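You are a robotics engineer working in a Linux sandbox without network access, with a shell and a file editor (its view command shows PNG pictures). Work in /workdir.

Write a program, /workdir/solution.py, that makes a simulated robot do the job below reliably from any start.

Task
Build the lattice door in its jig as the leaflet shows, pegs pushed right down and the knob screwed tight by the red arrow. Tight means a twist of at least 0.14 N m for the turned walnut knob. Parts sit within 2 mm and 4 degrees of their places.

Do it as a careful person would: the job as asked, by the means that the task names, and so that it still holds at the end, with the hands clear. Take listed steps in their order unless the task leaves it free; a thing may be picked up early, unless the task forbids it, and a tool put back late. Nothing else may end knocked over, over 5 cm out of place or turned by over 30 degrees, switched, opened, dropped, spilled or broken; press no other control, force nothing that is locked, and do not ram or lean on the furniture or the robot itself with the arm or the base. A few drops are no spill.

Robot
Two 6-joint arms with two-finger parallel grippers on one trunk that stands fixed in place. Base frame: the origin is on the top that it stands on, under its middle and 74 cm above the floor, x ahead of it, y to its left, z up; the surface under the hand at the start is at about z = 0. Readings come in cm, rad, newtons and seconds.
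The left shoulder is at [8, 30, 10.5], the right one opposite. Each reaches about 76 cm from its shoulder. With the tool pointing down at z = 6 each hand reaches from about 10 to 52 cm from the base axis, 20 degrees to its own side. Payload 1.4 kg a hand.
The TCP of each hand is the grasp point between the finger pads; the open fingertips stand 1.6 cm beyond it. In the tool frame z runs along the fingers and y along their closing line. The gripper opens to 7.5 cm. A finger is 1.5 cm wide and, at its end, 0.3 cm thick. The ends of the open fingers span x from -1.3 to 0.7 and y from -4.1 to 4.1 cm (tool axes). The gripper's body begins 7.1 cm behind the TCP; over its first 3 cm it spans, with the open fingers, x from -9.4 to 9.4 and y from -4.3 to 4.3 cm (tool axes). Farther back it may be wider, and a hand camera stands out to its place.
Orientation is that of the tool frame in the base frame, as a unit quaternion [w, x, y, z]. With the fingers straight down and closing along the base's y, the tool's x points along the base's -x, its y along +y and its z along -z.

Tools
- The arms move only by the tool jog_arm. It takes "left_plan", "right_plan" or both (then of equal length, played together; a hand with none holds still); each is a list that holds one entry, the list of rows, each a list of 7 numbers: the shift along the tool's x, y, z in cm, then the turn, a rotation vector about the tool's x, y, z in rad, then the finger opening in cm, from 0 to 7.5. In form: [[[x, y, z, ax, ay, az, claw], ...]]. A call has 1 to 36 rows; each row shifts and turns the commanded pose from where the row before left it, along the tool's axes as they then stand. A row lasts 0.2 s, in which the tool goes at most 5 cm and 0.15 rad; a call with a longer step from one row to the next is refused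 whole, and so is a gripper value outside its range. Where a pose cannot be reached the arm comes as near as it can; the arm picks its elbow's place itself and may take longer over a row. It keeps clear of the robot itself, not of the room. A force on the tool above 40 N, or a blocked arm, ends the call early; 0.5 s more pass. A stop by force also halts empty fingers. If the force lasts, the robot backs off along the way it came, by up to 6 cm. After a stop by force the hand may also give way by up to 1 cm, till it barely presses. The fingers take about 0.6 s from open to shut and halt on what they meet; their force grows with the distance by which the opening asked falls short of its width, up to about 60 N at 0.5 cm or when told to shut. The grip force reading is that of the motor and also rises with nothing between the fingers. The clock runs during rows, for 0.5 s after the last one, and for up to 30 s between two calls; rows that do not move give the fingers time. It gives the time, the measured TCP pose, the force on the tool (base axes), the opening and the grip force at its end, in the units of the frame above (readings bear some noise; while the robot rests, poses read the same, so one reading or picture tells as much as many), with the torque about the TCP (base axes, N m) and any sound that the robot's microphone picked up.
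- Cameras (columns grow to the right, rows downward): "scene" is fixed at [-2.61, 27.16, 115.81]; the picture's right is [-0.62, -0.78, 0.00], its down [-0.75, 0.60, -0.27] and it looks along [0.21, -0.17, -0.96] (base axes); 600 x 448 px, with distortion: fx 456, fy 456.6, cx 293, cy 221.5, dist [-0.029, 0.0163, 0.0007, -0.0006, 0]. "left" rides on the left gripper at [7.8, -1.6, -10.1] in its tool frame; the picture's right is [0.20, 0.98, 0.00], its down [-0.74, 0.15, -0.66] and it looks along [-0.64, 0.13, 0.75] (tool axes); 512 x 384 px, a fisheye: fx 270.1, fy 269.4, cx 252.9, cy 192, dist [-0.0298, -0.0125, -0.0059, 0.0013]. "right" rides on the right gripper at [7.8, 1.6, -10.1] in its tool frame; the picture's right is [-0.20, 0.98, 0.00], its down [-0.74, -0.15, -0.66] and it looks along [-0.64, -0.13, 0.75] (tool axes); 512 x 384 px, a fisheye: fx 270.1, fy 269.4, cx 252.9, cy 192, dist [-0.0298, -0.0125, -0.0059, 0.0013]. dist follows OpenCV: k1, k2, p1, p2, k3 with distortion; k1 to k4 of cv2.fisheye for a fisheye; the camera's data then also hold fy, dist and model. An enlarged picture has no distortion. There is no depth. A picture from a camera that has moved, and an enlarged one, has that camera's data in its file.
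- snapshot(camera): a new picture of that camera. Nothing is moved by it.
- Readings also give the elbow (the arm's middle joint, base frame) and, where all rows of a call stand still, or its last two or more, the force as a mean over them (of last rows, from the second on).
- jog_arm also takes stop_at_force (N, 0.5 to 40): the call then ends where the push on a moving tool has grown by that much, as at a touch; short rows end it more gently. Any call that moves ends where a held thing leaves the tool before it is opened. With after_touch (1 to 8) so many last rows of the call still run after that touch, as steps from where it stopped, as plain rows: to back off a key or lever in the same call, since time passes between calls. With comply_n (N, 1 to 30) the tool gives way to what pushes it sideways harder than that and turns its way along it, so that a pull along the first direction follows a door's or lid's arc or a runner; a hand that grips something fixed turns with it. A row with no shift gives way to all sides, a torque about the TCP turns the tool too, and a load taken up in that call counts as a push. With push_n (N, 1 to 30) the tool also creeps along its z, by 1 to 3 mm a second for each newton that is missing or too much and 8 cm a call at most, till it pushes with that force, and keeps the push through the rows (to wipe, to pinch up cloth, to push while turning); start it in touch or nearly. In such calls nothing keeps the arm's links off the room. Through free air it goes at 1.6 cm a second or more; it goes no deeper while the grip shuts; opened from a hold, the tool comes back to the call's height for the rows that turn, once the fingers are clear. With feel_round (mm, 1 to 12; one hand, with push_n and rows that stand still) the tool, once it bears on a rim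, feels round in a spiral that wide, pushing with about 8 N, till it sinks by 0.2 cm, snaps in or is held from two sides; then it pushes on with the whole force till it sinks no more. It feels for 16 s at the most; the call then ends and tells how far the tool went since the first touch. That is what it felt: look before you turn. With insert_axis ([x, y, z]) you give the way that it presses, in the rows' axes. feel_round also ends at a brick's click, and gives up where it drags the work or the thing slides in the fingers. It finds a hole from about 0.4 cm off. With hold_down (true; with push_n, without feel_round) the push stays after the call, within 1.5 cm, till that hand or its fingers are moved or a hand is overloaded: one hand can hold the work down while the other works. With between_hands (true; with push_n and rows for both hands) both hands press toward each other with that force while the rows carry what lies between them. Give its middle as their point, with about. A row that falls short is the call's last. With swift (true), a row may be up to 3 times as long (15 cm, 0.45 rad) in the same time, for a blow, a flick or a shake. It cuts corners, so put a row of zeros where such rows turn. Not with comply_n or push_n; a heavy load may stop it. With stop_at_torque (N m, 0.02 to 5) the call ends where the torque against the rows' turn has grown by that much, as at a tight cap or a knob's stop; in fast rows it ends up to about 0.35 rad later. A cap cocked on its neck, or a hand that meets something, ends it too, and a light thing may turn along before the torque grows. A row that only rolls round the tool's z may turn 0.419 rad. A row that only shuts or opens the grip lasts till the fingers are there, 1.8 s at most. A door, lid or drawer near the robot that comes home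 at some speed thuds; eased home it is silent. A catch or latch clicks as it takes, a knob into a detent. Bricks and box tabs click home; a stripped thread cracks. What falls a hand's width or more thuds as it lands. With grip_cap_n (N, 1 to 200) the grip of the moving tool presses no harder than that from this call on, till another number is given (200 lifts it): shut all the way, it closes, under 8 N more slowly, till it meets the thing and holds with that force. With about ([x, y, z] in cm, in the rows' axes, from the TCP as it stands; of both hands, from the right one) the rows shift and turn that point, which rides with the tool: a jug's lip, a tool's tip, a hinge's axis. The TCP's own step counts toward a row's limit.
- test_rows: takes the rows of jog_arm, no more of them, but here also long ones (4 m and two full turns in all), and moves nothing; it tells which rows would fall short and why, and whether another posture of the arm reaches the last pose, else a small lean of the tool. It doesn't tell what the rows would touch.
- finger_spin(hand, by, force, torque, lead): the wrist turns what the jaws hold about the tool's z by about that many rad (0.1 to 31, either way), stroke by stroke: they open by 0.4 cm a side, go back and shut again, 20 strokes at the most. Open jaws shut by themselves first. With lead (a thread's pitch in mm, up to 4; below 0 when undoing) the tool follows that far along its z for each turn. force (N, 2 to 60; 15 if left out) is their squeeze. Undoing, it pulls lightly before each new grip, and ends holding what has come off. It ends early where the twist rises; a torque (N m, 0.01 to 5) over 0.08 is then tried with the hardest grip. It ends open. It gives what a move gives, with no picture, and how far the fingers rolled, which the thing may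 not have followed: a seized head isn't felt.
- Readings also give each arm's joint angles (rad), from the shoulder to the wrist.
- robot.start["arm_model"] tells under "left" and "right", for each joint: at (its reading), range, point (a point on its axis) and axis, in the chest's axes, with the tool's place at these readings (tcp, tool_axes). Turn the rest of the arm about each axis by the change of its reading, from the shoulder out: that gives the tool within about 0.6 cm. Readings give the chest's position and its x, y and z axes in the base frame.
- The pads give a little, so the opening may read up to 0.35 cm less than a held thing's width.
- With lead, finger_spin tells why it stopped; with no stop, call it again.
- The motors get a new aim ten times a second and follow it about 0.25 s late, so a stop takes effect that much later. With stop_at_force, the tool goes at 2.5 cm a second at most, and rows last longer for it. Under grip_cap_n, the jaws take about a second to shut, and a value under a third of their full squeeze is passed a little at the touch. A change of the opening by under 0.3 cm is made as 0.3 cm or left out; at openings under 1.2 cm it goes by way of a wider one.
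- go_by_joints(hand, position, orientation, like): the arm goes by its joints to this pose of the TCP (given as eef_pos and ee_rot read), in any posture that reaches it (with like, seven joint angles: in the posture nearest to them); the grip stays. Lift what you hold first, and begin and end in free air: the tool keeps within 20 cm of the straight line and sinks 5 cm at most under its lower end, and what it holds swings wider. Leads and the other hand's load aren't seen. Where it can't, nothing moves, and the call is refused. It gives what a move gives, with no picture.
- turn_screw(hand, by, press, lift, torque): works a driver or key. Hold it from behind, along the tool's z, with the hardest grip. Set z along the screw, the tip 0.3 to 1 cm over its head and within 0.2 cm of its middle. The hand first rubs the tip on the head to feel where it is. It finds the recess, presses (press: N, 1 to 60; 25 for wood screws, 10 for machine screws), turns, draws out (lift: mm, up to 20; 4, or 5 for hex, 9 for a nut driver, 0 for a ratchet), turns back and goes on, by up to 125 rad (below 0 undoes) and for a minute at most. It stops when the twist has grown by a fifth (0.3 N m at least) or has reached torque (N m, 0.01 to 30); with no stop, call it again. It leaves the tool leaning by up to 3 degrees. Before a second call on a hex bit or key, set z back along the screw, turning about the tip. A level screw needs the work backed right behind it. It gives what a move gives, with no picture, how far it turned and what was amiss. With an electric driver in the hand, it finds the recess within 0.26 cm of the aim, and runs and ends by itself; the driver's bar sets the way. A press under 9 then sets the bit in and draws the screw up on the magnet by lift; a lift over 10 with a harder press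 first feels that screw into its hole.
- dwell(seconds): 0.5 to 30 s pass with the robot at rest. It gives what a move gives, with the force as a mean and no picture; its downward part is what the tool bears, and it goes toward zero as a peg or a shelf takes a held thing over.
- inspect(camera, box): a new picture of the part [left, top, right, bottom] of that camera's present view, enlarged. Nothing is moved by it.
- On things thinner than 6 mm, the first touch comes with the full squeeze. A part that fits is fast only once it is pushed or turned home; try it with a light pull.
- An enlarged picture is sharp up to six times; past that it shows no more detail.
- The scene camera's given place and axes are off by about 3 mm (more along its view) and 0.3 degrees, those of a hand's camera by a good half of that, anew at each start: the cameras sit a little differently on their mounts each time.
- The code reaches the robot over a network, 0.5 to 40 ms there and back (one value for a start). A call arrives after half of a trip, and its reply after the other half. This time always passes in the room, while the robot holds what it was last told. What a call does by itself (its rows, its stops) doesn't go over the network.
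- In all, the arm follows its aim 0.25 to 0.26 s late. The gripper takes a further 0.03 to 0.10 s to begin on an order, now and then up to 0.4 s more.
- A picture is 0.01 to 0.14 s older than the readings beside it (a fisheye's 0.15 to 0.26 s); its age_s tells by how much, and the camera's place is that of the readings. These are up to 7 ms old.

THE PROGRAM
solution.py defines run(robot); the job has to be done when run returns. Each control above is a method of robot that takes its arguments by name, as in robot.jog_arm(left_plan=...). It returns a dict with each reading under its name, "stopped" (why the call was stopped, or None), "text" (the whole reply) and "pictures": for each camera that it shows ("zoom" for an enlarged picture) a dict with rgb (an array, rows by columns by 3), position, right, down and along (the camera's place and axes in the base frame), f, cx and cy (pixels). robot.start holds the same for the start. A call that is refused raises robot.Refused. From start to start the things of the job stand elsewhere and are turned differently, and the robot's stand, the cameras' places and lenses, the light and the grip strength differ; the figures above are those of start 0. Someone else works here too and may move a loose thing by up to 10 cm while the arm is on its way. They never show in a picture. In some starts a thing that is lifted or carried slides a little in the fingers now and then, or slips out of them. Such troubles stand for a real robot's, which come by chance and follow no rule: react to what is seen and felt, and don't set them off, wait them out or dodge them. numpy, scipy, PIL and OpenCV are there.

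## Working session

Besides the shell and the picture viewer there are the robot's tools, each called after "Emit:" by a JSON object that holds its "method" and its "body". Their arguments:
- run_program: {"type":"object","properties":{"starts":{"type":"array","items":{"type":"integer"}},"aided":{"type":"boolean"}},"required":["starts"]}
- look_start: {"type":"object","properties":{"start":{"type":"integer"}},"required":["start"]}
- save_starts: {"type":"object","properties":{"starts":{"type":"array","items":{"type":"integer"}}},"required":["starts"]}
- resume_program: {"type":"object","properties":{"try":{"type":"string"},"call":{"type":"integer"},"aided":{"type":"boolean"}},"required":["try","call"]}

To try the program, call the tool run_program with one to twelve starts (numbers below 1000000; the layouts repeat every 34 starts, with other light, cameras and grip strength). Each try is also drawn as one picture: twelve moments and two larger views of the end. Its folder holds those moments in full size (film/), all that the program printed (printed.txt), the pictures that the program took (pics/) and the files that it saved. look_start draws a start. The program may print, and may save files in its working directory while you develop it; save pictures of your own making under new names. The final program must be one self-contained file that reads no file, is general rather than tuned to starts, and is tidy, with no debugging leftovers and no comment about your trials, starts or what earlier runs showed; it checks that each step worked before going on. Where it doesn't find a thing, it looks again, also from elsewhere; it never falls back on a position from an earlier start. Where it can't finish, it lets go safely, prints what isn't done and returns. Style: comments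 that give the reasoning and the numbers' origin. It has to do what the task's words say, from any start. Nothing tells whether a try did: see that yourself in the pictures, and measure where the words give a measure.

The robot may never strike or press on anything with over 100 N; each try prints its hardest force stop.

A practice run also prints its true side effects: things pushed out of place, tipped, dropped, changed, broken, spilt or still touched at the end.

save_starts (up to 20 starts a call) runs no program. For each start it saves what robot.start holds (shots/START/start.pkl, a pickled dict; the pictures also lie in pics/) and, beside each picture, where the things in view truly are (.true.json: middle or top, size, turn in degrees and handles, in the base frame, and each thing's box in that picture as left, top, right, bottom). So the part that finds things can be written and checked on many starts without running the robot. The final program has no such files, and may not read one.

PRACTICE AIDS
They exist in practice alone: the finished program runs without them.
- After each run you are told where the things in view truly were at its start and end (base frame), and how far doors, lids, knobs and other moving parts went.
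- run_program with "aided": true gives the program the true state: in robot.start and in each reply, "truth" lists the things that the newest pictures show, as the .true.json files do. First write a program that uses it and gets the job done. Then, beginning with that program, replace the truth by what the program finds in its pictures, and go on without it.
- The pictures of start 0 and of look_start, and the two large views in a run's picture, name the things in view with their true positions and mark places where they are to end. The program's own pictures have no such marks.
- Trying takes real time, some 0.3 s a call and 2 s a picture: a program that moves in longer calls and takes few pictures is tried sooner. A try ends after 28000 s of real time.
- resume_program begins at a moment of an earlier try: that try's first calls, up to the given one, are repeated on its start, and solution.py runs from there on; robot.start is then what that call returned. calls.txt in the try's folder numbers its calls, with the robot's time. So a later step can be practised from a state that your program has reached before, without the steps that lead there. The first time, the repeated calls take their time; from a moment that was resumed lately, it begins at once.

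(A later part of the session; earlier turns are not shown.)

View /workdir/tmp/a.png

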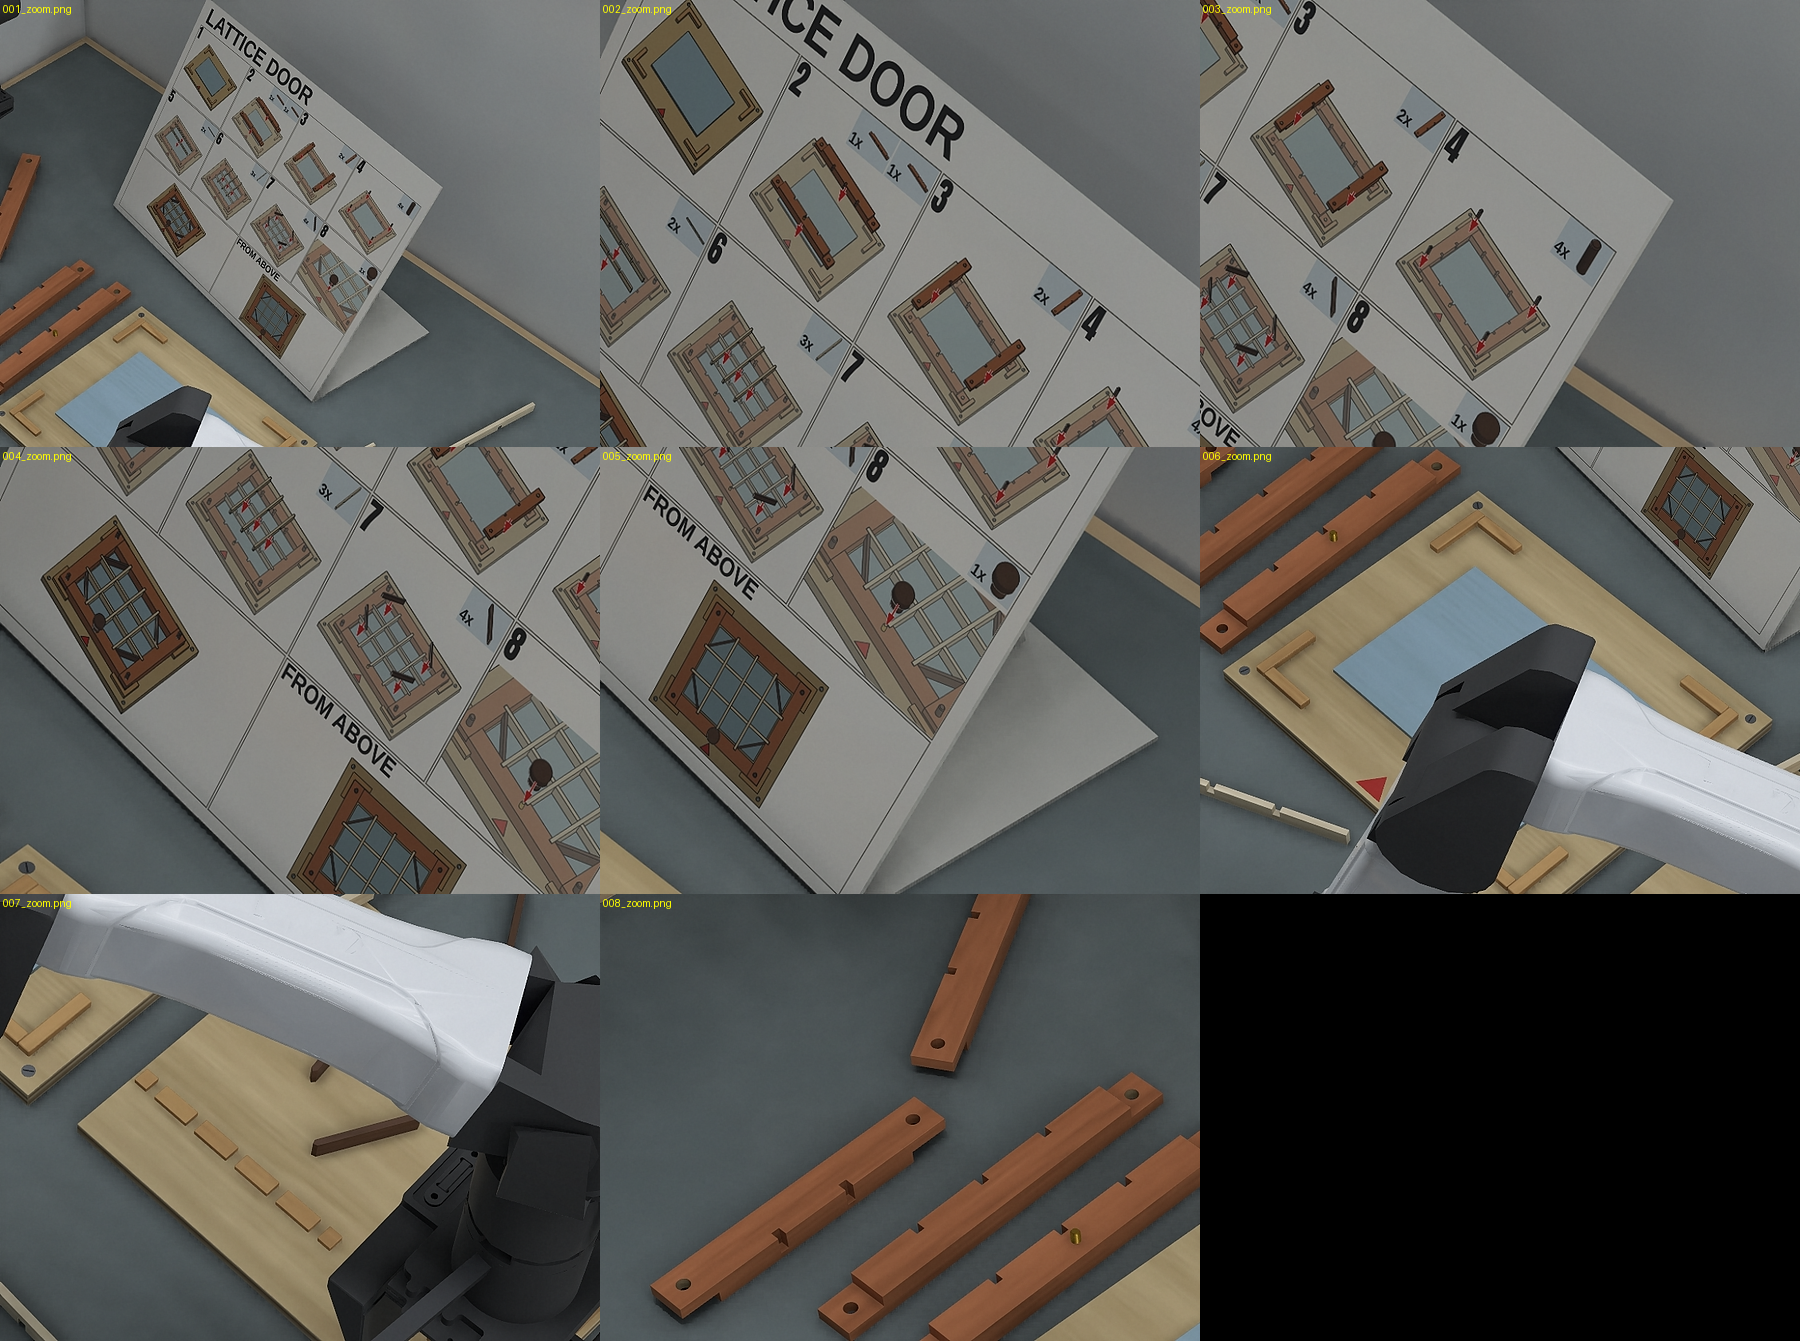

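```bash
cd /workdir; cat > solution.py <<'E'
import numpy as np, time, os, sys, pickle
from scipy.spatial.transform import Rotation as Rot
np.set_printoptions(precision=3,suppress=True,linewidth=200)
def q2R(q): return Rot.from_quat([q[1],q[2],q[3],q[0]]).as_matrix()
def R2q(R):
    q=Rot.from_matrix(R).as_quat(); return [float(q[3]),float(q[0]),float(q[1]),float(q[2])]
DOWN=np.diag([-1.,1,-1])
def Rz(a): return Rot.from_rotvec([0,0,a]).as_matrix()
def Ry(a): return Rot.from_rotvec([0,a,0]).as_matrix()
def run(robot):
    def show(tag,r,h='left'):
        print(tag,r['time_s'],r[h+'_eef_pos'],np.degrees(Rot.from_matrix(q2R(r[h+'_ee_rot'])@DOWN.T).as_rotvec()),r[h+'_wrist_force'],r[h+'_joint angles'],r['stopped'],list(r.get('pictures',{})))
    def jog(rows,h='left',**k):
        t=time.time(); r=robot.jog_arm(**{h+'_plan':[rows]},**k); show('jog %s %.2fs'%(np.sum(rows,0)[:6],time.time()-t),r,h); return r
    def go(p,R,h='left'):
        t=time.time(); r=robot.go_by_joints(hand=h,position=list(p),orientation=R2q(R)); show('go %s %.2fs'%(p,time.time()-t),r,h); return r
    show('start',robot.start)
    r=jog([[0,0,0,0,0,0,7.5]]); print(r['text'])
    jog([[0,0,0,0,0,0,7.5]])
    r=go([35,20,12],DOWN); print(r['text'])
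    for ax in range(3):
        for sg in (1,-1):
            for i in range(8):
                row=[0,0,0,0,0,0,7.5]; row[ax]=0.1*sg
                jog([row])
    print(robot.test_rows(left_plan=[[[-30,0,0,0,0,0,7.5]]])['text'])
    r=robot.dwell(seconds=2); show('dwell',r)
    def quad(cam,W,H,n):
        for j in range(n):
            for i in range(n):
                t=time.time(); r=robot.inspect(camera=cam,box=[i*W//n,j*H//n,(i+1)*W//n,(j+1)*H//n]); p=r['pictures']['zoom']
                print(time.time()-t,r['text'],{a:(b if a!='rgb' else b.shape) for a,b in p.items()})
    go([38,18,20],DOWN); robot.dwell(seconds=0.5)
    r=robot.snapshot(camera='left'); print(r['text'],{a:(b if a!='rgb' else b.shape) for a,b in r['pictures']['left'].items()})
    quad('left',512,384,2)
    go([42,22,14],Ry(-0.5)@DOWN); robot.dwell(seconds=0.5)
    robot.snapshot(camera='left')
    go([35,20,22],Ry(0.5)@DOWN); robot.dwell(seconds=0.5)
    robot.snapshot(camera='left')
    robot.inspect(camera='left',box=[56,42,456,342])
    robot.inspect(camera='left',box=[156,92,356,292])
    robot.inspect(camera='left',box=[156,142,356,182])
E
```

```text
(no output)
```

Emit:
{"method": "run_program", "body": {"starts": [4]}}

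```text
start 4: the program crashed; ended at 39 s after 54 calls; force stops 0; side effects: none; picture: runs/004_start4/film.png
truly, at the start (base frame, cm): studded cherry stile middle [32.7, 42.1, 1.2], turned 2.0 degrees; cherry door rail middle [32.5, 53.3, 0.8], turned -180.0 degrees; plain cherry stile middle [34.4, 47.3, 0.8], turned -2.0 degrees; cherry door rail middle [27.4, 67.2, 0.8], turned 9.0 degrees; long lattice bar middle [17.4, 4.1, 0.6], turned -90.0 degrees; long lattice bar middle [61.0, -23.2, 0.6], turned 59.0 degrees; short lattice bar middle [47.5, -30.0, 0.6], turned 54.0 degrees; short lattice bar middle [49.6, 19.8, 0.6], turned -87.0 degrees; short lattice bar middle [10.6, -17.2, 0.6], turned 3.0 degrees; pointed walnut brace middle [35.8, -32.2, 0.6], turned 179.0 degrees; walnut peg middle [28.7, -11.9, 2.3], turned -104.0 degrees; pointed walnut brace middle [15.4, -30.4, 0.6], turned -121.0 degrees; walnut peg middle [36.6, -20.6, 2.3], turned -90.0 degrees; pointed walnut brace middle [47.1, -5.8, 1.2], turned -7.0 degrees; walnut peg middle [40.0, -16.1, 2.3], turned -180.0 degrees; pointed walnut brace middle [37.9, -26.4, 0.6], turned 3.0 degrees
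truly, at the end (base frame, cm): studded cherry stile middle [32.7, 42.1, 1.2], turned 2.0 degrees; cherry door rail middle [32.5, 53.3, 0.8], turned -180.0 degrees; plain cherry stile middle [34.4, 47.3, 0.8], turned -2.0 degrees; cherry door rail middle [27.4, 67.2, 0.8], turned 9.0 degrees; long lattice bar middle [17.4, 4.1, 0.6], turned -90.0 degrees; long lattice bar middle [61.0, -23.2, 0.6], turned 59.0 degrees; short lattice bar middle [47.5, -30.0, 0.6], turned 54.0 degrees; short lattice bar middle [49.6, 19.8, 0.6], turned -87.0 degrees; short lattice bar middle [10.6, -17.2, 0.6], turned 3.0 degrees; pointed walnut brace middle [35.8, -32.2, 0.6], turned 179.0 degrees; walnut peg middle [28.7, -11.9, 2.3], turned -104.0 degrees; pointed walnut brace middle [15.4, -30.4, 0.6], turned -121.0 degrees; walnut peg middle [36.6, -20.6, 2.3], turned -90.0 degrees; pointed walnut brace middle [47.1, -5.8, 1.2], turned -7.0 degrees; walnut peg middle [40.0, -16.1, 2.3], turned -180.0 degrees; pointed walnut brace middle [37.9, -26.4, 0.6], turned 3.0 degrees
 1.314, 1.566, 0.291] None []
jog [ 0.   0.  -0.1  0.   0.   0. ] 0.18s 31.6 [34.97, 20.01, 11.36] [-0.344  0.115  0.229] [0.4, 0.4, 0.3] [0.288, 0.293, 0.0, 1.534, 1.314, 1.566, 0.291] None []
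jog [ 0.   0.  -0.1  0.   0.   0. ] 0.18s 32.3 [34.93, 20.02, 11.35] [-0.229  0.229  0.229] [1.7, -1.0, 0.3] [0.288, 0.293, 0.0, 1.534, 1.318, 1.566, 0.291] None []
jog [ 0.   0.  -0.1  0.   0.   0. ] 0.19s 33.0 [34.92, 20.0, 11.35] [-0.229  0.344  0.115] [0.0, 0.7, -0.3] [0.288, 0.293, 0.0, 1.534, 1.318, 1.566, 0.291] None []
jog [ 0.   0.  -0.1  0.   0.   0. ] 0.27s 33.7 [34.9, 20.04, 11.49] [-0.229  0.344  0.229] [-0.5, 0.6, 0.4] [0.288, 0.293, 0.0, 1.529, 1.323, 1.566, 0.291] None []
jog [ 0.   0.  -0.1  0.   0.   0. ] 0.17s 34.4 [34.88, 19.98, 11.51] [-0.229  0.344  0.115] [-2.8, 1.9, -1.9] [0.29, 0.293, 0.0, 1.527, 1.325, 1.566, 0.291] None []
jog [ 0.   0.  -0.1  0.   0.   0. ] 0.17s 35.1 [34.88, 19.95, 11.66] [-0.229  0.344  0.115] [-0.3, -0.3, -0.6] [0.29, 0.293, 0.0, 1.522, 1.33, 1.566, 0.293] None []
jog [ 0.   0.  -0.1  0.   0.   0. ] 0.18s 35.9 [34.95, 20.0, 11.84] [-0.344  0.229  0.229] [-1.3, -0.2, -1.3] [0.29, 0.293, 0.0, 1.513, 1.337, 1.566, 0.291] None []
jog [ 0.   0.  -0.1  0.   0.   0. ] 0.17s 36.6 [34.88, 19.99, 11.94] [-0.229  0.344  0.229] [-0.5, 1.2, -0.2] [0.29, 0.293, 0.0, 1.51, 1.342, 1.566, 0.291] None []
left hand would fall short: row 1 (row 1: joint 4 at its end (1 is at the shoulder); short by 20.9 cm and 0.0 rad; no clear posture reaches the last pose from here)
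dwell 39.1 [34.89, 19.99, 11.94] [-0.229  0.344  0.115] [-0.3, 0.1, -1.7] [0.29, 0.293, 0.0, 1.51, 1.342, 1.566, 0.291] None []
Traceback (most recent call last):
  File "solution.py", line 33, in run
    go([38,18,20],DOWN); robot.dwell(seconds=0.5)
    ~~^^^^^^^^^^^^^^^^^
  File "solution.py", line 16, in go
    t=time.time(); r=robot.go_by_joints(hand=h,position=list(p),orientation=R2q(R)); show('go %s %.2fs'%(p,time.time()-t),r,h); return r
                     ~~~~~~~~~~~~~~~~~~^^^^^^^^^^^^^^^^^^^^^^^^^^^^^^^^^^^^^^^^^^^^
Refused: it found no way there; nothing moved
```

```bash
cd /workdir; cut -c1-200 runs/004_start4/printed.txt | head -120
```

```text
start 0.0 [39.66, 29.72, 11.28] [-0.229  1.49   0.   ] [-0.1, 0.1, -0.4] [0.007, 0.45, 0.0, 1.325, 1.393, 1.567, 0.007] None ['scene', 'right', 'left']
jog [0. 0. 0. 0. 0. 0.] 0.20s 0.8 [39.66, 29.7, 11.28] [-0.229  1.49   0.   ] [0.1, 0.7, 0.3] [0.007, 0.45, 0.0, 1.325, 1.393, 1.567, 0.007] None []
time_s: 0.8
left_eef_pos: [39.66, 29.7, 11.28]
left_ee_rot: [-0.013, 0.0, 1.0, -0.002]
left_wrist_force: [0.1, 0.7, 0.3]
left_mean force: [-0.2, -0.02, 0.03]
left_ft_torque: [-0.01, 0.01, 0.0]
left_width: 7.5
left_finger_force: 0.0
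left_joint angles: [0.007, 0.45, 0.0, 1.325, 1.393, 1.567, 0.007]
left_elbow: [19.51, 29.91, 34.29]
right_eef_pos: [39.84, -29.71, 11.98]
right_ee_rot: [-0.013, 0.001, 1.0, 0.001]
right_wrist_force: [0.1, -0.6, -0.3]
right_mean force: [-0.09, -0.14, 0.12]
right_ft_torque: [0.01, -0.01, 0.02]
right_width: 7.5
right_finger_force: 0.1
right_joint angles: [0.007, 0.459, 0.0, 1.285, 1.424, 1.569, 0.007]
right_elbow: [19.7, -29.9, 34.21]
left joints allow a turn about the tool's z of: [2.094, -2.094]
chest position: [-0.01, 0.0, 10.48]
chest axes: [[1.0, 0.0, 0.0], [0.0, 1.0, 0.0], [0.0, 0.0, 1.0]]
jog [0. 0. 0. 0. 0. 0.] 0.17s 1.5 [39.66, 29.7, 11.28] [-0.229  1.49   0.   ] [-0.3, 0.2, 0.0] [0.007, 0.45, 0.0, 1.325, 1.393, 1.567, 0.007] None []
go [35, 20, 12] 0.26s 2.4 [35.13, 19.95, 11.95] [-0.229  0.229  0.   ] [2.8, -1.5, 0.6] [0.29, 0.3, 0.0, 1.501, 1.342, 1.566, 0.288] None []
time_s: 2.4
left_eef_pos: [35.13, 19.95, 11.95]
left_ee_rot: [-0.002, 0.0, 1.0, -0.002]
left_wrist_force: [2.8, -1.5, 0.6]
left_ft_torque: [-0.02, 0.01, -0.02]
left_width: 7.5
left_finger_force: 0.2
left_joint angles: [0.29, 0.3, 0.0, 1.501, 1.342, 1.566, 0.288]
left_elbow: [15.39, 27.19, 35.69]
right_eef_pos: [39.84, -29.71, 11.98]
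right_ee_rot: [-0.013, 0.001, 1.0, 0.001]
right_wrist_force: [0.5, 0.1, 0.3]
right_ft_torque: [0.04, 0.0, 0.02]
right_width: 7.5
right_finger_force: 0.0
right_joint angles: [0.005, 0.459, 0.0, 1.285, 1.424, 1.569, 0.007]
right_elbow: [19.7, -29.9, 34.21]
chest position: [-0.01, 0.0, 10.48]
chest axes: [[1.0, 0.0, 0.0], [0.0, 1.0, 0.0], [0.0, 0.0, 1.0]]
jog [0.1 0.  0.  0.  0.  0. ] 0.17s 3.1 [35.03, 19.92, 11.96] [-0.344  0.229 -0.115] [1.5, -1.2, 0.8] [0.29, 0.298, 0.0, 1.504, 1.342, 1.566, 0.29] None []
jog [0.1 0.  0.  0.  0.  0. ] 0.19s 3.8 [34.81, 19.98, 11.88] [-0.229  0.458  0.   ] [0.1, -0.9, -0.5] [0.291, 0.293, 0.0, 1.515, 1.34, 1.566, 0.29] None []
jog [0.1 0.  0.  0.  0.  0. ] 0.19s 4.5 [34.71, 20.0, 11.93] [-0.229  0.458  0.   ] [3.3, -1.2, 0.5] [0.291, 0.286, 0.0, 1.52, 1.34, 1.566, 0.29] None []
jog [0.1 0.  0.  0.  0.  0. ] 0.18s 5.2 [34.61, 20.0, 11.96] [-0.229  0.458 -0.115] [3.7, -0.6, 2.3] [0.293, 0.283, 0.0, 1.524, 1.339, 1.566, 0.291] None []
jog [0.1 0.  0.  0.  0.  0. ] 0.33s 5.9 [34.49, 20.04, 11.94] [-0.229  0.458  0.   ] [0.0, 0.0, 0.0] [0.291, 0.279, 0.0, 1.529, 1.339, 1.566, 0.291] None []
jog [0.1 0.  0.  0.  0.  0. ] 0.17s 6.6 [34.37, 20.02, 11.86] [-0.229  0.458  0.   ] [0.6, -0.9, 0.6] [0.293, 0.278, 0.0, 1.536, 1.335, 1.566, 0.293] None []
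jog [0.1 0.  0.  0.  0.  0. ] 0.17s 7.3 [34.25, 20.03, 11.88] [-0.229  0.458  0.115] [0.3, -1.1, -0.6] [0.293, 0.272, 0.0, 1.541, 1.335, 1.566, 0.295] None []
jog [0.1 0.  0.  0.  0.  0. ] 0.16s 8.1 [34.13, 20.04, 11.92] [-0.229  0.458  0.115] [1.5, -0.1, 0.2] [0.293, 0.267, 0.0, 1.545, 1.335, 1.566, 0.295] None []
jog [-0.1  0.   0.   0.   0.   0. ] 0.16s 8.8 [34.17, 20.0, 11.91] [-0.229  0.458  0.115] [0.8, 0.1, 0.0] [0.295, 0.269, 0.0, 1.545, 1.333, 1.566, 0.297] None []
jog [-0.1  0.   0.   0.   0.   0. ] 0.16s 9.5 [34.18, 20.02, 11.91] [-0.229  0.458  0.115] [-0.2, -0.2, -0.2] [0.293, 0.269, 0.0, 1.545, 1.333, 1.566, 0.295] None []
jog [-0.1  0.   0.   0.   0.   0. ] 0.17s 10.2 [34.24, 20.05, 11.93] [-0.229  0.344  0.115] [-1.6, 0.3, -0.2] [0.293, 0.269, 0.0, 1.543, 1.333, 1.566, 0.295] None []
jog [-0.1  0.   0.   0.   0.   0. ] 0.26s 10.9 [34.41, 20.06, 12.0] [-0.229  0.115  0.229] [-1.7, 0.8, -1.0] [0.291, 0.271, 0.0, 1.536, 1.335, 1.566, 0.295] None []
jog [-0.1  0.   0.   0.   0.   0. ] 0.18s 11.6 [34.55, 20.01, 12.0] [-0.229  0.115  0.229] [-1.5, 0.6, -0.6] [0.291, 0.276, 0.0, 1.531, 1.337, 1.566, 0.295] None []
jog [-0.1  0.   0.   0.   0.   0. ] 0.18s 12.3 [34.57, 19.95, 11.94] [-0.229  0.229  0.115] [-3.6, 1.1, -2.6] [0.293, 0.279, 0.0, 1.527, 1.337, 1.566, 0.295] None []
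jog [-0.1  0.   0.   0.   0.   0. ] 0.18s 13.1 [34.81, 19.9, 12.08] [-0.229  0.     0.115] [2.1, -0.3, 0.9] [0.293, 0.286, 0.0, 1.513, 1.34, 1.566, 0.295] None []
jog [-0.1  0.   0.   0.   0.   0. ] 0.17s 13.8 [34.82, 19.95, 12.04] [-0.229  0.115  0.229] [-0.8, -0.4, -0.5] [0.291, 0.288, 0.0, 1.513, 1.34, 1.566, 0.293] None []
jog [0.  0.1 0.  0.  0.  0. ] 0.17s 14.5 [34.86, 20.03, 12.02] [-0.229  0.115  0.229] [-4.3, 1.7, -2.4] [0.288, 0.288, 0.0, 1.513, 1.34, 1.566, 0.291] None []
jog [0.  0.1 0.  0.  0.  0. ] 0.18s 15.2 [34.9, 20.13, 12.01] [-0.229  0.115  0.229] [-2.6, 1.1, -1.1] [0.286, 0.288, 0.0, 1.513, 1.34, 1.566, 0.288] None []
jog [0.  0.1 0.  0.  0.  0. ] 0.17s 15.9 [34.92, 20.23, 12.03] [-0.229  0.229  0.229] [-0.3, -0.1, -0.1] [0.283, 0.288, 0.0, 1.513, 1.34, 1.566, 0.286] None []
jog [0.  0.1 0.  0.  0.  0. ] 0.28s 16.6 [34.96, 20.27, 12.01] [-0.229  0.115  0.229] [-3.3, 1.1, -1.5] [0.281, 0.29, 0.0, 1.513, 1.34, 1.566, 0.284] None []
jog [0.  0.1 0.  0.  0.  0. ] 0.18s 17.3 [34.95, 20.38, 12.02] [-0.229  0.115  0.229] [0.8, -0.2, -0.6] [0.278, 0.288, 0.0, 1.513, 1.34, 1.566, 0.283] None []
jog [0.  0.1 0.  0.  0.  0. ] 0.20s 18.1 [35.02, 20.47, 12.02] [-0.229  0.115  0.344] [-0.3, -0.5, -0.4] [0.276, 0.288, 0.0, 1.513, 1.34, 1.566, 0.279] None []
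jog [0.  0.1 0.  0.  0.  0. ] 0.20s 18.8 [34.97, 20.67, 11.93] [-0.229  0.344  0.344] [0.6, -0.3, 0.2] [0.271, 0.288, 0.0, 1.517, 1.339, 1.566, 0.274] None []
jog [0.  0.1 0.  0.  0.  0. ] 0.19s 19.5 [34.99, 20.81, 11.94] [-0.229  0.344  0.344] [3.5, -1.9, 1.0] [0.265, 0.288, 0.0, 1.518, 1.339, 1.566, 0.271] None []
jog [ 0.  -0.1  0.   0.   0.   0. ] 0.19s 20.2 [34.97, 20.76, 11.92] [-0.229  0.344  0.229] [-1.2, -0.4, 0.6] [0.267, 0.288, 0.0, 1.518, 1.34, 1.566, 0.271] None []
jog [ 0.  -0.1  0.   0.   0.   0. ] 0.18s 20.9 [34.92, 20.66, 11.95] [-0.229  0.458  0.229] [0.3, 0.2, -0.6] [0.271, 0.288, 0.0, 1.518, 1.34, 1.566, 0.272] None []
jog [ 0.  -0.1  0.   0.   0.   0. ] 0.17s 21.6 [34.91, 20.62, 11.94] [-0.229  0.458  0.115] [0.4, 1.4, -0.4] [0.272, 0.288, 0.0, 1.518, 1.34, 1.566, 0.274] None []
jog [ 0.  -0.1  0.   0.   0.   0. ] 0.26s 22.3 [34.98, 20.46, 12.03] [-0.344  0.229  0.115] [-0.3, 0.5, -0.2] [0.276, 0.29, 0.0, 1.513, 1.34, 1.566, 0.278] None []
jog [ 0.  -0.1  0.   0.   0.   0. ] 0.18s 23.0 [34.96, 20.33, 12.05] [-0.344  0.115  0.115] [-0.8, 0.8, -0.2] [0.279, 0.29, 0.0, 1.511, 1.342, 1.566, 0.281] None []
jog [ 0.  -0.1  0.   0.   0.   0. ] 0.17s 23.8 [34.93, 20.16, 12.04] [-0.344  0.115  0.115] [-0.9, 0.9, -0.9] [0.283, 0.29, 0.0, 1.511, 1.34, 1.566, 0.286] None []
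jog [ 0.  -0.1  0.   0.   0.   0. ] 0.18s 24.5 [34.96, 20.14, 11.99] [-0.344  0.229  0.115] [-0.8, -0.5, -0.3] [0.283, 0.291, 0.0, 1.51, 1.34, 1.566, 0.286] None []
jog [ 0.  -0.1  0.   0.   0.   0. ] 0.17s 25.2 [34.93, 20.01, 12.0] [-0.344  0.229  0.115] [-1.1, 1.1, -0.7] [0.288, 0.291, 0.0, 1.51, 1.34, 1.566, 0.29] None []
jog [0.  0.  0.1 0.  0.  0. ] 0.17s 25.9 [34.94, 19.97, 11.95] [-0.344  0.229  0.115] [-0.9, 0.0, 0.0] [0.29, 0.293, 0.0, 1.51, 1.34, 1.566, 0.291] None []
jog [0.  0.  0.1 0.  0.  0. ] 0.17s 26.6 [34.96, 19.99, 11.95] [-0.344  0.229  0.115] [-0.4, -0.7, -0.1] [0.29, 0.293, 0.0, 1.51, 1.34, 1.566, 0.291] None []
jog [0.  0.  0.1 0.  0.  0. ] 0.18s 27.3 [35.06, 20.02, 11.91] [-0.344  0.     0.229] [0.5, 0.3, 0.2] [0.286, 0.293, 0.0, 1.511, 1.335, 1.566, 0.29] None []
jog [0.  0.  0.1 0.  0.  0. ] 0.25s 28.0 [35.02, 20.04, 11.73] [-0.344  0.115  0.229] [1.1, -0.3, 0.3] [0.286, 0.293, 0.0, 1.518, 1.33, 1.566, 0.29] None []
jog [0.  0.  0.1 0.  0.  0. ] 0.17s 28.7 [35.0, 19.99, 11.63] [-0.344  0.115  0.229] [-0.4, -0.5, 0.4] [0.288, 0.293, 0.0, 1.522, 1.326, 1.566, 0.291] None []
jog [0.  0.  0.1 0.  0.  0. ] 0.17s 29.5 [35.0, 19.98, 11.52] [-0.344  0.115  0.115] [-0.2, 0.8, -0.4] [0.288, 0.293, 0.0, 1.527, 1.321, 1.566, 0.291] None []
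jog [0.  0.  0.1 0.  0.  0. ] 0.17s 30.2 [34.98, 19.98, 11.41] [-0.344  0.115  0.115] [1.1, 0.1, -0.7] [0.29, 0.293, 0.0, 1.531, 1.318, 1.566, 0.291] None []
jog [0.  0.  0.1 0.  0.  0. ] 0.19s 30.9 [34.98, 19.97, 11.35] [-0.344  0.115  0.115] [0.5, 0.9, -0.7] [0.29, 0.293, 0.0, 1.534, 1.314, 1.566, 0.291] None []
jog [ 0.   0.  -0.1  0.   0.   0. ] 0.18s 31.6 [34.97, 20.01, 11.36] [-0.344  0.115  0.229] [0.4, 0.4, 0.3] [0.288, 0.293, 0.0, 1.534, 1.314, 1.566, 0.291] None []
jog [ 0.   0.  -0.1  0.   0.   0. ] 0.18s 32.3 [34.93, 20.02, 11.35] [-0.229  0.229  0.229] [1.7, -1.0, 0.3] [0.288, 0.293, 0.0, 1.534, 1.318, 1.566, 0.291] None []
jog [ 0.   0.  -0.1  0.   0.   0. ] 0.19s 33.0 [34.92, 20.0, 11.35] [-0.229  0.344  0.115] [0.0, 0.7, -0.3] [0.288, 0.293, 0.0, 1.534, 1.318, 1.566, 0.291] None []
jog [ 0.   0.  -0.1  0.   0.   0. ] 0.27s 33.7 [34.9, 20.04, 11.49] [-0.229  0.344  0.229] [-0.5, 0.6, 0.4] [0.288, 0.293, 0.0, 1.529, 1.323, 1.566, 0.291] None []
jog [ 0.   0.  -0.1  0.   0.   0. ] 0.17s 34.4 [34.88, 19.98, 11.51] [-0.229  0.344  0.115] [-2.8, 1.9, -1.9] [0.29, 0.293, 0.0, 1.527, 1.325, 1.566, 0.291] None []
jog [ 0.   0.  -0.1  0.   0.   0. ] 0.17s 35.1 [34.88, 19.95, 11.66] [-0.229  0.344  0.115] [-0.3, -0.3, -0.6] [0.29, 0.293, 0.0, 1.522, 1.33, 1.566, 0.293] None []
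jog [ 0.   0.  -0.1  0.   0.   0. ] 0.18s 35.9 [34.95, 20.0, 11.84] [-0.344  0.229  0.229] [-1.3, -0.2, -1.3] [0.29, 0.293, 0.0, 1.513, 1.337, 1.566, 0.291] None []
jog [ 0.   0.  -0.1  0.   0.   0. ] 0.17s 36.6 [34.88, 19.99, 11.94] [-0.229  0.344  0.229] [-0.5, 1.2, -0.2] [0.29, 0.293, 0.0, 1.51, 1.342, 1.566, 0.291] None []
left hand would fall short: row 1 (row 1: joint 4 at its end (1 is at the shoulder); short by 20.9 cm and 0.0 rad; no clear posture reaches the last pose from here)
dwell 39.1 [34.89, 19.99, 11.94] [-0.229  0.344  0.115] [-0.3, 0.1, -1.7] [0.29, 0.293, 0.0, 1.51, 1.342, 1.566, 0.291] None []
Traceback (most recent call last):
  File "solution.py", line 33, in run
    go([38,18,20],DOWN); robot.dwell(seconds=0.5)
    ~~^^^^^^^^^^^^^^^^^
  File "solution.py", line 16, in go
    t=time.time(); r=robot.go_by_joints(hand=h,position=list(p),orientation=R2q(R)); show('go %s %.2fs'%(p,time.time()-t),r,h); return r
                     ~~~~~~~~~~~~~~~~~~^^^^^^^^^^^^^^^^^^^^^^^^^^^^^^^^^^^^^^^^^^^^
Refused: it found no way there; nothing moved
```

```bash
cd /workdir; mkdir -p src; cat > src/kin0.py <<'E'
import numpy as np, time, pickle
from scipy.spatial.transform import Rotation as Rot
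np.set_printoptions(precision=3,suppress=True,linewidth=200)
def q2R(q): return Rot.from_quat([q[1],q[2],q[3],q[0]]).as_matrix()
def R2q(R):
    q=Rot.from_matrix(R).as_quat(); return [float(q[3]),float(q[0]),float(q[1]),float(q[2])]
DOWN=np.diag([-1.,1,-1])
def rv(v): return Rot.from_rotvec(v).as_matrix()
def Rz(a): return rv([0,0,a])
def Ry(a): return rv([0,a,0])
def Rx(a): return rv([a,0,0])
def fk_model(m,q,chest=np.array([0,0,10.5])):
    R=np.eye(3);t=np.zeros(3);pts=[];axs=[]
    for i in range(7):
        p=np.array(m['point'][i]);a=np.array(m['axis'][i])
        pts.append(R@p+t+chest);axs.append(R@a)
        if i==2: continue
        a=a/np.linalg.norm(a)
        Q=rv(a*(q[i]-m['at'][i]))
        t=t+R@(p-Q@p);R=R@Q
    return R@np.array(m['tcp'])+t+chest,R@np.array(m['tool_axes']).T,pts,axs
E
python3 - <<'E'
import sys; sys.path.insert(0,'/workdir/src')
from kin0 import *
for s in [0,4,9,25]:
    st=pickle.load(open(f'/workdir/shots/{s}/start.pkl','rb'))
    for h in ['left','right']:
        m=st['arm_model'][h]
        p,R,pts,axs=fk_model(m,[0,0,0,0,0,np.pi/2,0])
        print(s,h,p,'\n',R.T.ravel(),'\n',np.array(pts).ravel(),'\n',np.array(axs).ravel())
        c=st['pictures'][h]; Rt=q2R(st[h+'_ee_rot'])
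        print('cam',Rt.T@(c['position']-st[h+'_eef_pos']),Rt.T@c['right'],Rt.T@c['along'],c['f'],c['fy'],c['cx'],c['cy'],c['dist'])
E
```

```text
0 left [ 6.401 30.001 85.443] 
 [ 1.  0. -0. -0.  1.  0.  0. -0.  1.] 
 [ 6.    30.     6.41   8.    29.993 10.5    8.    29.993 10.5    7.996 29.999 36.906  2.001 29.995 61.408 -1.951 30.    68.809  1.998 29.999 72.34 ] 
 [ 0.  0. -1. -0.  1.  0.  0.  0.  0. -0.  1.  0. -0.  1.  0. -1. -0.  0. -0.  0. -1.]
cam [  7.884  -1.551 -10.073] [0.201 0.98  0.001] [-0.645  0.132  0.753] 270.1 269.4 252.9 192.0 [-0.03  -0.013 -0.006  0.001]
0 right [  6.394 -30.002  85.426] 
 [ 1. -0.  0.  0.  1. -0. -0. -0.  1.] 
 [  6.    -30.      6.41    8.    -29.993  10.5     8.    -29.993  10.5     7.997 -29.998  36.899   1.996 -29.998  61.398  -1.961 -30.002  68.791   1.991 -29.996  72.321] 
 [ 0.  0.  1.  0.  1.  0.  0.  0.  0.  0.  1. -0.  0.  1. -0.  1. -0.  0. -0. -0.  1.]
cam [  7.753   1.628 -10.1  ] [-0.204  0.979  0.001] [-0.642 -0.135  0.754] 270.1 269.4 252.9 192.0 [-0.03  -0.013 -0.006  0.001]
4 left [ 6.393 30.002 85.438] 
 [ 1.  0.  0. -0.  1. -0. -0.  0.  1.] 
 [ 6.    30.     6.41   8.    29.993 10.5    8.    29.993 10.5    7.995 29.996 36.902  1.991 29.997 61.404 -1.954 30.001 68.803  1.995 29.995 72.338] 
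 [ 0.  0. -1. -0.  1.  0.  0.  0.  0. -0.  1. -0. -0.  1. -0. -1. -0. -0.  0. -0. -1.]
cam [  7.654  -1.561 -10.068] [ 0.203  0.979 -0.002] [-0.643  0.135  0.754] 270.1 269.4 252.9 192.0 [-0.03  -0.013 -0.006  0.001]
4 right [  6.41  -29.997  85.443] 
 [ 1.  0. -0.  0.  1.  0.  0.  0.  1.] 
 [  6.    -30.      6.41    8.    -30.002  10.5     8.    -30.002  10.5     7.998 -29.998  36.904   2.003 -30.001  61.41   -1.941 -30.002  68.81    2.009 -29.998  72.344] 
 [ 0.  0.  1.  0.  1.  0.  0.  0.  0.  0.  1.  0.  0.  1. -0.  1. -0. -0.  0.  0.  1.]
cam [  7.768   1.585 -10.098] [-0.203  0.979 -0.001] [-0.642 -0.133  0.755] 270.1 269.4 252.9 192.0 [-0.03  -0.013 -0.006  0.001]
9 left [ 6.39  30.002 85.434] 
 [ 1. -0. -0.  0.  1. -0.  0.  0.  1.] 
 [ 6.    30.     6.41   8.    29.994 10.5    8.    29.994 10.5    8.    30.003 36.902  1.992 29.997 61.4   -1.957 30.004 68.803  1.993 30.001 72.333] 
 [ 0.  0. -1.  0.  1.  0.  0.  0.  0.  0.  1.  0.  0.  1.  0. -1.  0. -0. -0. -0. -1.]
cam [  7.77   -1.736 -10.07 ] [0.205 0.979 0.   ] [-0.643  0.134  0.754] 270.1 269.4 252.9 192.0 [-0.03  -0.013 -0.006  0.001]
9 right [  6.407 -30.     85.435] 
 [ 1. -0. -0.  0.  1. -0.  0.  0.  1.] 
 [  6.    -30.      6.41    8.    -29.998  10.5     8.    -29.998  10.5     8.004 -30.     36.9     2.002 -29.994  61.402  -1.939 -29.999  68.805   2.006 -29.996  72.332] 
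 [ 0.  0.  1.  0.  1.  0.  0.  0.  0.  0.  1.  0.  0.  1.  0.  1. -0. -0.  0.  0.  1.]
cam [  7.791   1.603 -10.097] [-0.202  0.979 -0.001] [-0.644 -0.132  0.753] 270.1 269.4 252.9 192.0 [-0.03  -0.013 -0.006  0.001]
25 left [ 6.4   29.998 85.428] 
 [ 1. -0.  0. -0.  1. -0. -0. -0.  1.] 
 [ 6.    30.     6.41   8.    30.003 10.5    8.    30.003 10.5    8.    29.994 36.906  2.003 29.999 61.4   -1.949 30.002 68.801  2.001 29.999 72.322] 
 [ 0.  0. -1. -0.  1.  0.  0.  0.  0. -0.  1.  0. -0.  1.  0. -1. -0. -0.  0.  0. -1.]
cam [  7.74   -1.706 -10.082] [ 0.203  0.979 -0.001] [-0.642  0.134  0.755] 270.1 269.4 252.9 192.0 [-0.03  -0.013 -0.006  0.001]
25 right [  6.412 -30.002  85.431] 
 [ 1.  0. -0.  0.  1.  0.  0. -0.  1.] 
 [  6.    -30.      6.41    7.996 -30.     10.5     7.996 -30.     10.5     8.003 -29.994  36.907   2.015 -29.996  61.404  -1.936 -30.003  68.803   2.017 -30.     72.325] 
 [ 0.  0.  1. -0.  1.  0.  0.  0.  0. -0.  1. -0. -0.  1.  0.  1.  0. -0.  0. -0.  1.]
cam [  7.807   1.618 -10.073] [-0.204  0.979 -0.001] [-0.642 -0.133  0.755] 270.1 269.4 252.9 192.0 [-0.03  -0.013 -0.006  0.001]
```

```bash
cd /workdir; cat > src/xlib.py <<'E'
import numpy as np, time, pickle, math
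from scipy.spatial.transform import Rotation as Rot
np.set_printoptions(precision=3,suppress=True,linewidth=200)
def q2R(q): return Rot.from_quat([q[1],q[2],q[3],q[0]]).as_matrix()
def R2q(R):
    q=Rot.from_matrix(R).as_quat(); return [float(q[3]),float(q[0]),float(q[1]),float(q[2])]
DOWN=np.diag([-1.,1,-1])
def rv(v): return Rot.from_rotvec(v).as_matrix()
def lg(R): return Rot.from_matrix(R).as_rotvec()
def Rz(a): return rv([0,0,a])
def Ry(a): return rv([0,a,0])
def Rx(a): return rv([a,0,0])
LO=np.array([-2.58,-1.536,0.035,-1.536,-1.536,-2.059]);HI=np.array([2.58,2.059,3.054,1.536,1.536,2.059])
def base(h): return np.array([6.,30. if h=='left' else -30.,10.5])
def jq(h,a):
    s=-1 if h=='left' else 1
    return np.array([s*a[0],a[1],a[3],a[4],s*(a[5]-np.pi/2),s*a[6]])
def fk(h,q):
    R=Rz(q[0]);p=base(h)+R@[2,0,0]
    R=R@Ry(q[1]);p=p+R@[0,0,26.4]
    R=R@Ry(q[2]);p=p+R@[-6,0,24.5]
    R=R@Ry(q[3]);p=p+R@[0,0,7.4]
    R=R@Rx(q[4])@Rz(q[5])
    return p+R@[4.4,0,16.63],R
def ik(h,p,R):
    w=p-R@[4.4,0,16.63]-base(h)
    q0=math.atan2(w[1],w[0]);M=Rz(-q0)@R
    q4=-math.asin(np.clip(M[1,2],-1,1));pit=math.atan2(M[0,2],M[2,2])%(2*np.pi);q5=math.atan2(M[1,0],M[1,1])
    r=math.hypot(w[0],w[1])-2-7.4*math.sin(pit);z=w[2]-7.4*math.cos(pit)
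    L=math.hypot(6,24.5);c=(r*r+z*z-26.4**2-L*L)/(2*26.4*L)
    if abs(c)>1: return None
    e=math.acos(c);q1=math.atan2(r,z)-math.atan2(L*math.sin(e),26.4+L*c);q2=e+math.atan2(6,24.5)
    return np.array([q0,q1,q2,pit-q1-q2,q4,q5])
def ok(h,p,R,m=0.02):
    q=ik(h,np.array(p,float),R); return q is not None and np.all(q>LO+m) and np.all(q<HI-m)
class Arm:
    def __init__(s,robot,h,log):
        s.robot=robot;s.h=h;s.log=log;s.r=robot.start;s.w=7.5
        s.p=np.array(s.r[h+'_eef_pos']);s.R=q2R(s.r[h+'_ee_rot'])
    def rec(s,tag,r):
        s.r=r;s.log.append((tag,s.h,s.p.copy(),s.R.copy(),r));return r
    def show(s,tag=''):
        r=s.r;h=s.h
        print(tag,r['time_s'],'cmd',s.p,'err',np.array(r[h+'_eef_pos'])-s.p,np.degrees(lg(q2R(r[h+'_ee_rot'])@s.R.T)),'F',r[h+'_wrist_force'],r[h+'_ft_torque'],'w',r[h+'_width'],r[h+'_finger_force'],r['stopped'])
    def go(s,p,R):
        s.p=np.array(p,float);s.R=R
        return s.rec('go',s.robot.go_by_joints(hand=s.h,position=[float(x) for x in p],orientation=R2q(R)))
    def move(s,p,R=None,w=None,step=3.,still=0,n=None,**k):
        R=s.R if R is None else R; p=np.array(p,float)
        if w is not None: s.w=w
        if not ok(s.h,p,R): print('UNREACHABLE',p,ik(s.h,p,R))
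        d=lg(s.R.T@R);n=n or max(1,math.ceil(max(np.linalg.norm(p-s.p)/step,np.linalg.norm(d)/0.13)))
        rows=[];Rc=s.R
        for i in range(n):
            rows.append([float(x) for x in [*(Rc.T@(p-s.p)/n),*(d/n),s.w]]);Rc=Rc@rv(d/n)
        rows+=[[0,0,0,0,0,0,s.w]]*still
        s.p=p;s.R=R
        for i in range(0,len(rows),36):
            r=s.rec('jog',s.robot.jog_arm(**{s.h+'_plan':[rows[i:i+36]]},**k))
        return r
    def snap(s,cam=None): return s.rec('snap',s.robot.snapshot(camera=cam or s.h))
    def zoom(s,box,cam=None): return s.rec('zoom',s.robot.inspect(camera=cam or s.h,box=box))
E
cat > src/e1.py <<'E'
def run(robot):
    log=[];A=Arm(robot,'left',log);B=Arm(robot,'right',log)
    def quad(A,cam=None):
        A.snap(cam)
        for b in ([0,0,256,192],[256,0,512,192],[128,96,384,288]): 
            t=time.time();r=A.zoom(b,cam);p=r['pictures']['zoom']
        print(time.time()-t,r['text'],{a:(b if a!='rgb' else b.shape) for a,b in p.items()})
    A.go([35,20,12],DOWN)
    A.move([38,18,15],DOWN,still=2);A.show();quad(A)
    A.move([42,18,25],Ry(-0.6)@DOWN,still=2);A.show();quad(A)
    A.move([36,45,8],DOWN,still=2);A.show();quad(A)
    A.move([36,45,8],DOWN,w=0,still=5);A.show();quad(A)
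    B.go([36,-20,12],DOWN)
    B.move([38,-18,8],DOWN,still=2);B.show();quad(B)
    for b in ([190,110,380,250],[230,125,340,210],[330,120,450,210],[400,120,500,195],[380,60,480,135],[300,175,400,250],[90,110,230,215]): 
        A.zoom(b,'scene')
    pickle.dump(log,open('log.pkl','wb'))
E
cat src/xlib.py src/e1.py > solution.py; python3 - <<'E'
exec(open('/workdir/src/xlib.py').read())
for s in [0,9,25]:
    st=pickle.load(open(f'/workdir/shots/{s}/start.pkl','rb'))
    for h in ['left','right']:
        q=jq(h,st[h+'_joint angles']);p,R=fk(h,q);print(p-st[h+'_eef_pos'],lg(R.T@q2R(st[h+'_ee_rot'])),ik(h,p,R)-q)
for z in [1,3,6,10,14,16,18,20]:
    print(z,[ (lambda l:(l[0],l[-1]) if l else None)([r for r in range(0,80) if ok('left',[6+r,30,z],Ry(-a)@Rz(y)@DOWN)]) for a,y in [(0,0),(0,1.57),(0,2),(0.3,0),(0.3,1.57),(0.6,0),(0.6,1.57),(0.9,0)]])
E
```

```text
[ 0.032 -0.028  0.007] [-0.001  0.003 -0.002] [-0. -0.  0.  0.  0. -0.]
[ 0.002  0.029 -0.012] [-0. -0. -0.] [ 0. -0.  0. -0.  0.  0.]
[-0.032  0.018  0.007] [ 0. -0.  0.] [-0. -0.  0. -0.  0. -0.]
[ 0.024  0.    -0.016] [0.    0.001 0.001] [ 0. -0.  0.  0.  0.  0.]
[ 0.031  0.002 -0.006] [ 0.001 -0.     0.   ] [-0. -0.  0. -0.  0. -0.]
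[-0.002  0.01  -0.018] [0.001 0.    0.001] [ 0.  0.  0. -0.  0.  0.]
1 [(0, 46), (0, 51), (0, 52), (1, 54), (0, 58), (9, 61), (3, 65), (16, 68)]
3 [(0, 45), (0, 50), (0, 52), (2, 53), (0, 58), (7, 61), (3, 65), (16, 68)]
6 [(1, 44), (3, 48), (5, 50), (3, 52), (6, 57), (6, 60), (9, 64), (14, 67)]
10 [(4, 40), (8, 45), (10, 46), (4, 50), (8, 55), (6, 58), (10, 63), (11, 66)]
14 [(10, 35), (13, 39), (15, 41), (7, 48), (10, 53), (6, 56), (11, 61), (11, 64)]
16 [(14, 31), (18, 35), (20, 37), (8, 46), (11, 51), (6, 55), (12, 60), (11, 63)]
18 [None, None, None, (10, 44), (13, 49), (7, 54), (12, 59), (11, 62)]
20 [None, None, None, (13, 41), (15, 47), (8, 52), (13, 57), (11, 61)]
```

Emit:
{"method": "run_program", "body": {"starts": [4], "aided": true}}

```text
start 4: the program ran to its end; ended at 12 s after 34 calls; force stops 0; side effects: none; picture: runs/005_start4/film.png
truly, at the start (base frame, cm): studded cherry stile middle [32.7, 42.1, 1.2], turned 2.0 degrees; cherry door rail middle [32.5, 53.3, 0.8], turned -180.0 degrees; plain cherry stile middle [34.4, 47.3, 0.8], turned -2.0 degrees; cherry door rail middle [27.4, 67.2, 0.8], turned 9.0 degrees; long lattice bar middle [17.4, 4.1, 0.6], turned -90.0 degrees; long lattice bar middle [61.0, -23.2, 0.6], turned 59.0 degrees; short lattice bar middle [47.5, -30.0, 0.6], turned 54.0 degrees; short lattice bar middle [49.6, 19.8, 0.6], turned -87.0 degrees; short lattice bar middle [10.6, -17.2, 0.6], turned 3.0 degrees; pointed walnut brace middle [35.8, -32.2, 0.6], turned 179.0 degrees; walnut peg middle [28.7, -11.9, 2.3], turned -104.0 degrees; pointed walnut brace middle [15.4, -30.4, 0.6], turned -121.0 degrees; walnut peg middle [36.6, -20.6, 2.3], turned -90.0 degrees; pointed walnut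 brace middle [47.1, -5.8, 1.2], turned -7.0 degrees; walnut peg middle [40.0, -16.1, 2.3], turned -180.0 degrees; pointed walnut brace middle [37.9, -26.4, 0.6], turned 3.0 degrees
truly, at the end (base frame, cm): studded cherry stile middle [32.7, 42.1, 1.2], turned 2.0 degrees; cherry door rail middle [32.5, 53.3, 0.8], turned -180.0 degrees; plain cherry stile middle [34.4, 47.3, 0.8], turned -2.0 degrees; cherry door rail middle [27.4, 67.2, 0.8], turned 9.0 degrees; long lattice bar middle [17.4, 4.1, 0.6], turned -90.0 degrees; long lattice bar middle [61.0, -23.2, 0.6], turned 59.0 degrees; short lattice bar middle [47.5, -30.0, 0.6], turned 54.0 degrees; short lattice bar middle [49.6, 19.8, 0.6], turned -87.0 degrees; short lattice bar middle [10.6, -17.2, 0.6], turned 3.0 degrees; pointed walnut brace middle [35.8, -32.2, 0.6], turned 179.0 degrees; walnut peg middle [28.7, -11.9, 2.3], turned -104.0 degrees; pointed walnut brace middle [15.4, -30.4, 0.6], turned -121.0 degrees; walnut peg middle [36.6, -20.6, 2.3], turned -90.0 degrees; pointed walnut brace middle [47.1, -5.8, 1.2], turned -7.0 degrees; walnut peg middle [40.0, -16.1, 2.3], turned -180.0 degrees; pointed walnut brace middle [37.9, -26.4, 0.6], turned 3.0 degrees
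UNREACHABLE [38. 18. 15.] [-0.318  0.453  1.166  1.522 -0.    -0.318]
 2.2 cmd [38. 18. 15.] err [-0.11  0.06  0.21] [-0.344  0.     0.229] F [-1.9, -0.5, -0.8] [-0.04, -0.03, -0.03] w 7.5 0.0 None
0.3641338348388672 1.73 times; it has an f, cx and cy of its own {'position': array([30.22, 16.54, 25.25]), 'right': array([-0.206,  0.979, -0.006]), 'down': array([0.738, 0.16 , 0.656]), 'along': array([ 0.643,  0.13 , -0.755]), 'f': 467.6, 'cx': 248.4, 'cy': 255.8, 'age_s': 0.182, 'rgb': (512, 512, 3)}
 4.2 cmd [42. 18. 25.] err [ 0.25  0.03 -0.18] [-0.068  0.408  0.219] F [0.9, -0.5, 0.9] [-0.01, -0.02, -0.03] w 7.5 0.0 None
0.35301709175109863 1.73 times; it has an f, cx and cy of its own {'position': array([30.29, 16.43, 28.81]), 'right': array([-0.172,  0.978, -0.115]), 'down': array([0.245, 0.155, 0.957]), 'along': array([ 0.954,  0.136, -0.267]), 'f': 467.6, 'cx': 248.4, 'cy': 255.8, 'age_s': 0.193, 'rgb': (512, 512, 3)}
 7.4 cmd [36. 45.  8.] err [-0.06 -0.22  0.1 ] [ 0.    -0.229  0.229] F [-1.7, -0.7, 0.2] [0.0, 0.01, 0.02] w 7.5 0.0 None
0.4025418758392334 1.73 times; it has an f, cx and cy of its own {'position': array([28.23, 43.23, 18.15]), 'right': array([-0.206,  0.979, -0.001]), 'down': array([0.736, 0.155, 0.659]), 'along': array([ 0.645,  0.135, -0.752]), 'f': 467.6, 'cx': 248.4, 'cy': 255.8, 'age_s': 0.186, 'rgb': (512, 512, 3)}
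 9.5 cmd [36. 45.  8.] err [-0.04 -0.14  0.01] [-0.115  0.    -0.229] F [-0.5, -0.8, -0.7] [0.01, 0.0, -0.01] w 0.0 40.8 None
0.38228774070739746 1.73 times; it has an f, cx and cy of its own {'position': array([28.28, 43.37, 18.09]), 'right': array([-0.199,  0.98 , -0.002]), 'down': array([0.74 , 0.151, 0.656]), 'along': array([ 0.643,  0.129, -0.755]), 'f': 467.6, 'cx': 248.4, 'cy': 255.8, 'age_s': 0.165, 'rgb': (512, 512, 3)}
 11.8 cmd [ 38. -18.   8.] err [-0.15  0.12  0.32] [ 0.344 -0.344  0.   ] F [-0.6, 0.1, 0.2] [0.02, -0.01, -0.01] w 7.5 0.1 None
0.3913428783416748 1.73 times; it has an f, cx and cy of its own {'position': array([ 30.04, -16.32,  18.38]), 'right': array([0.203, 0.979, 0.007]), 'down': array([ 0.735, -0.157,  0.66 ]), 'along': array([ 0.647, -0.129, -0.751]), 'f': 467.6, 'cx': 248.4, 'cy': 255.8, 'age_s': 0.233, 'rgb': (512, 512, 3)}
```

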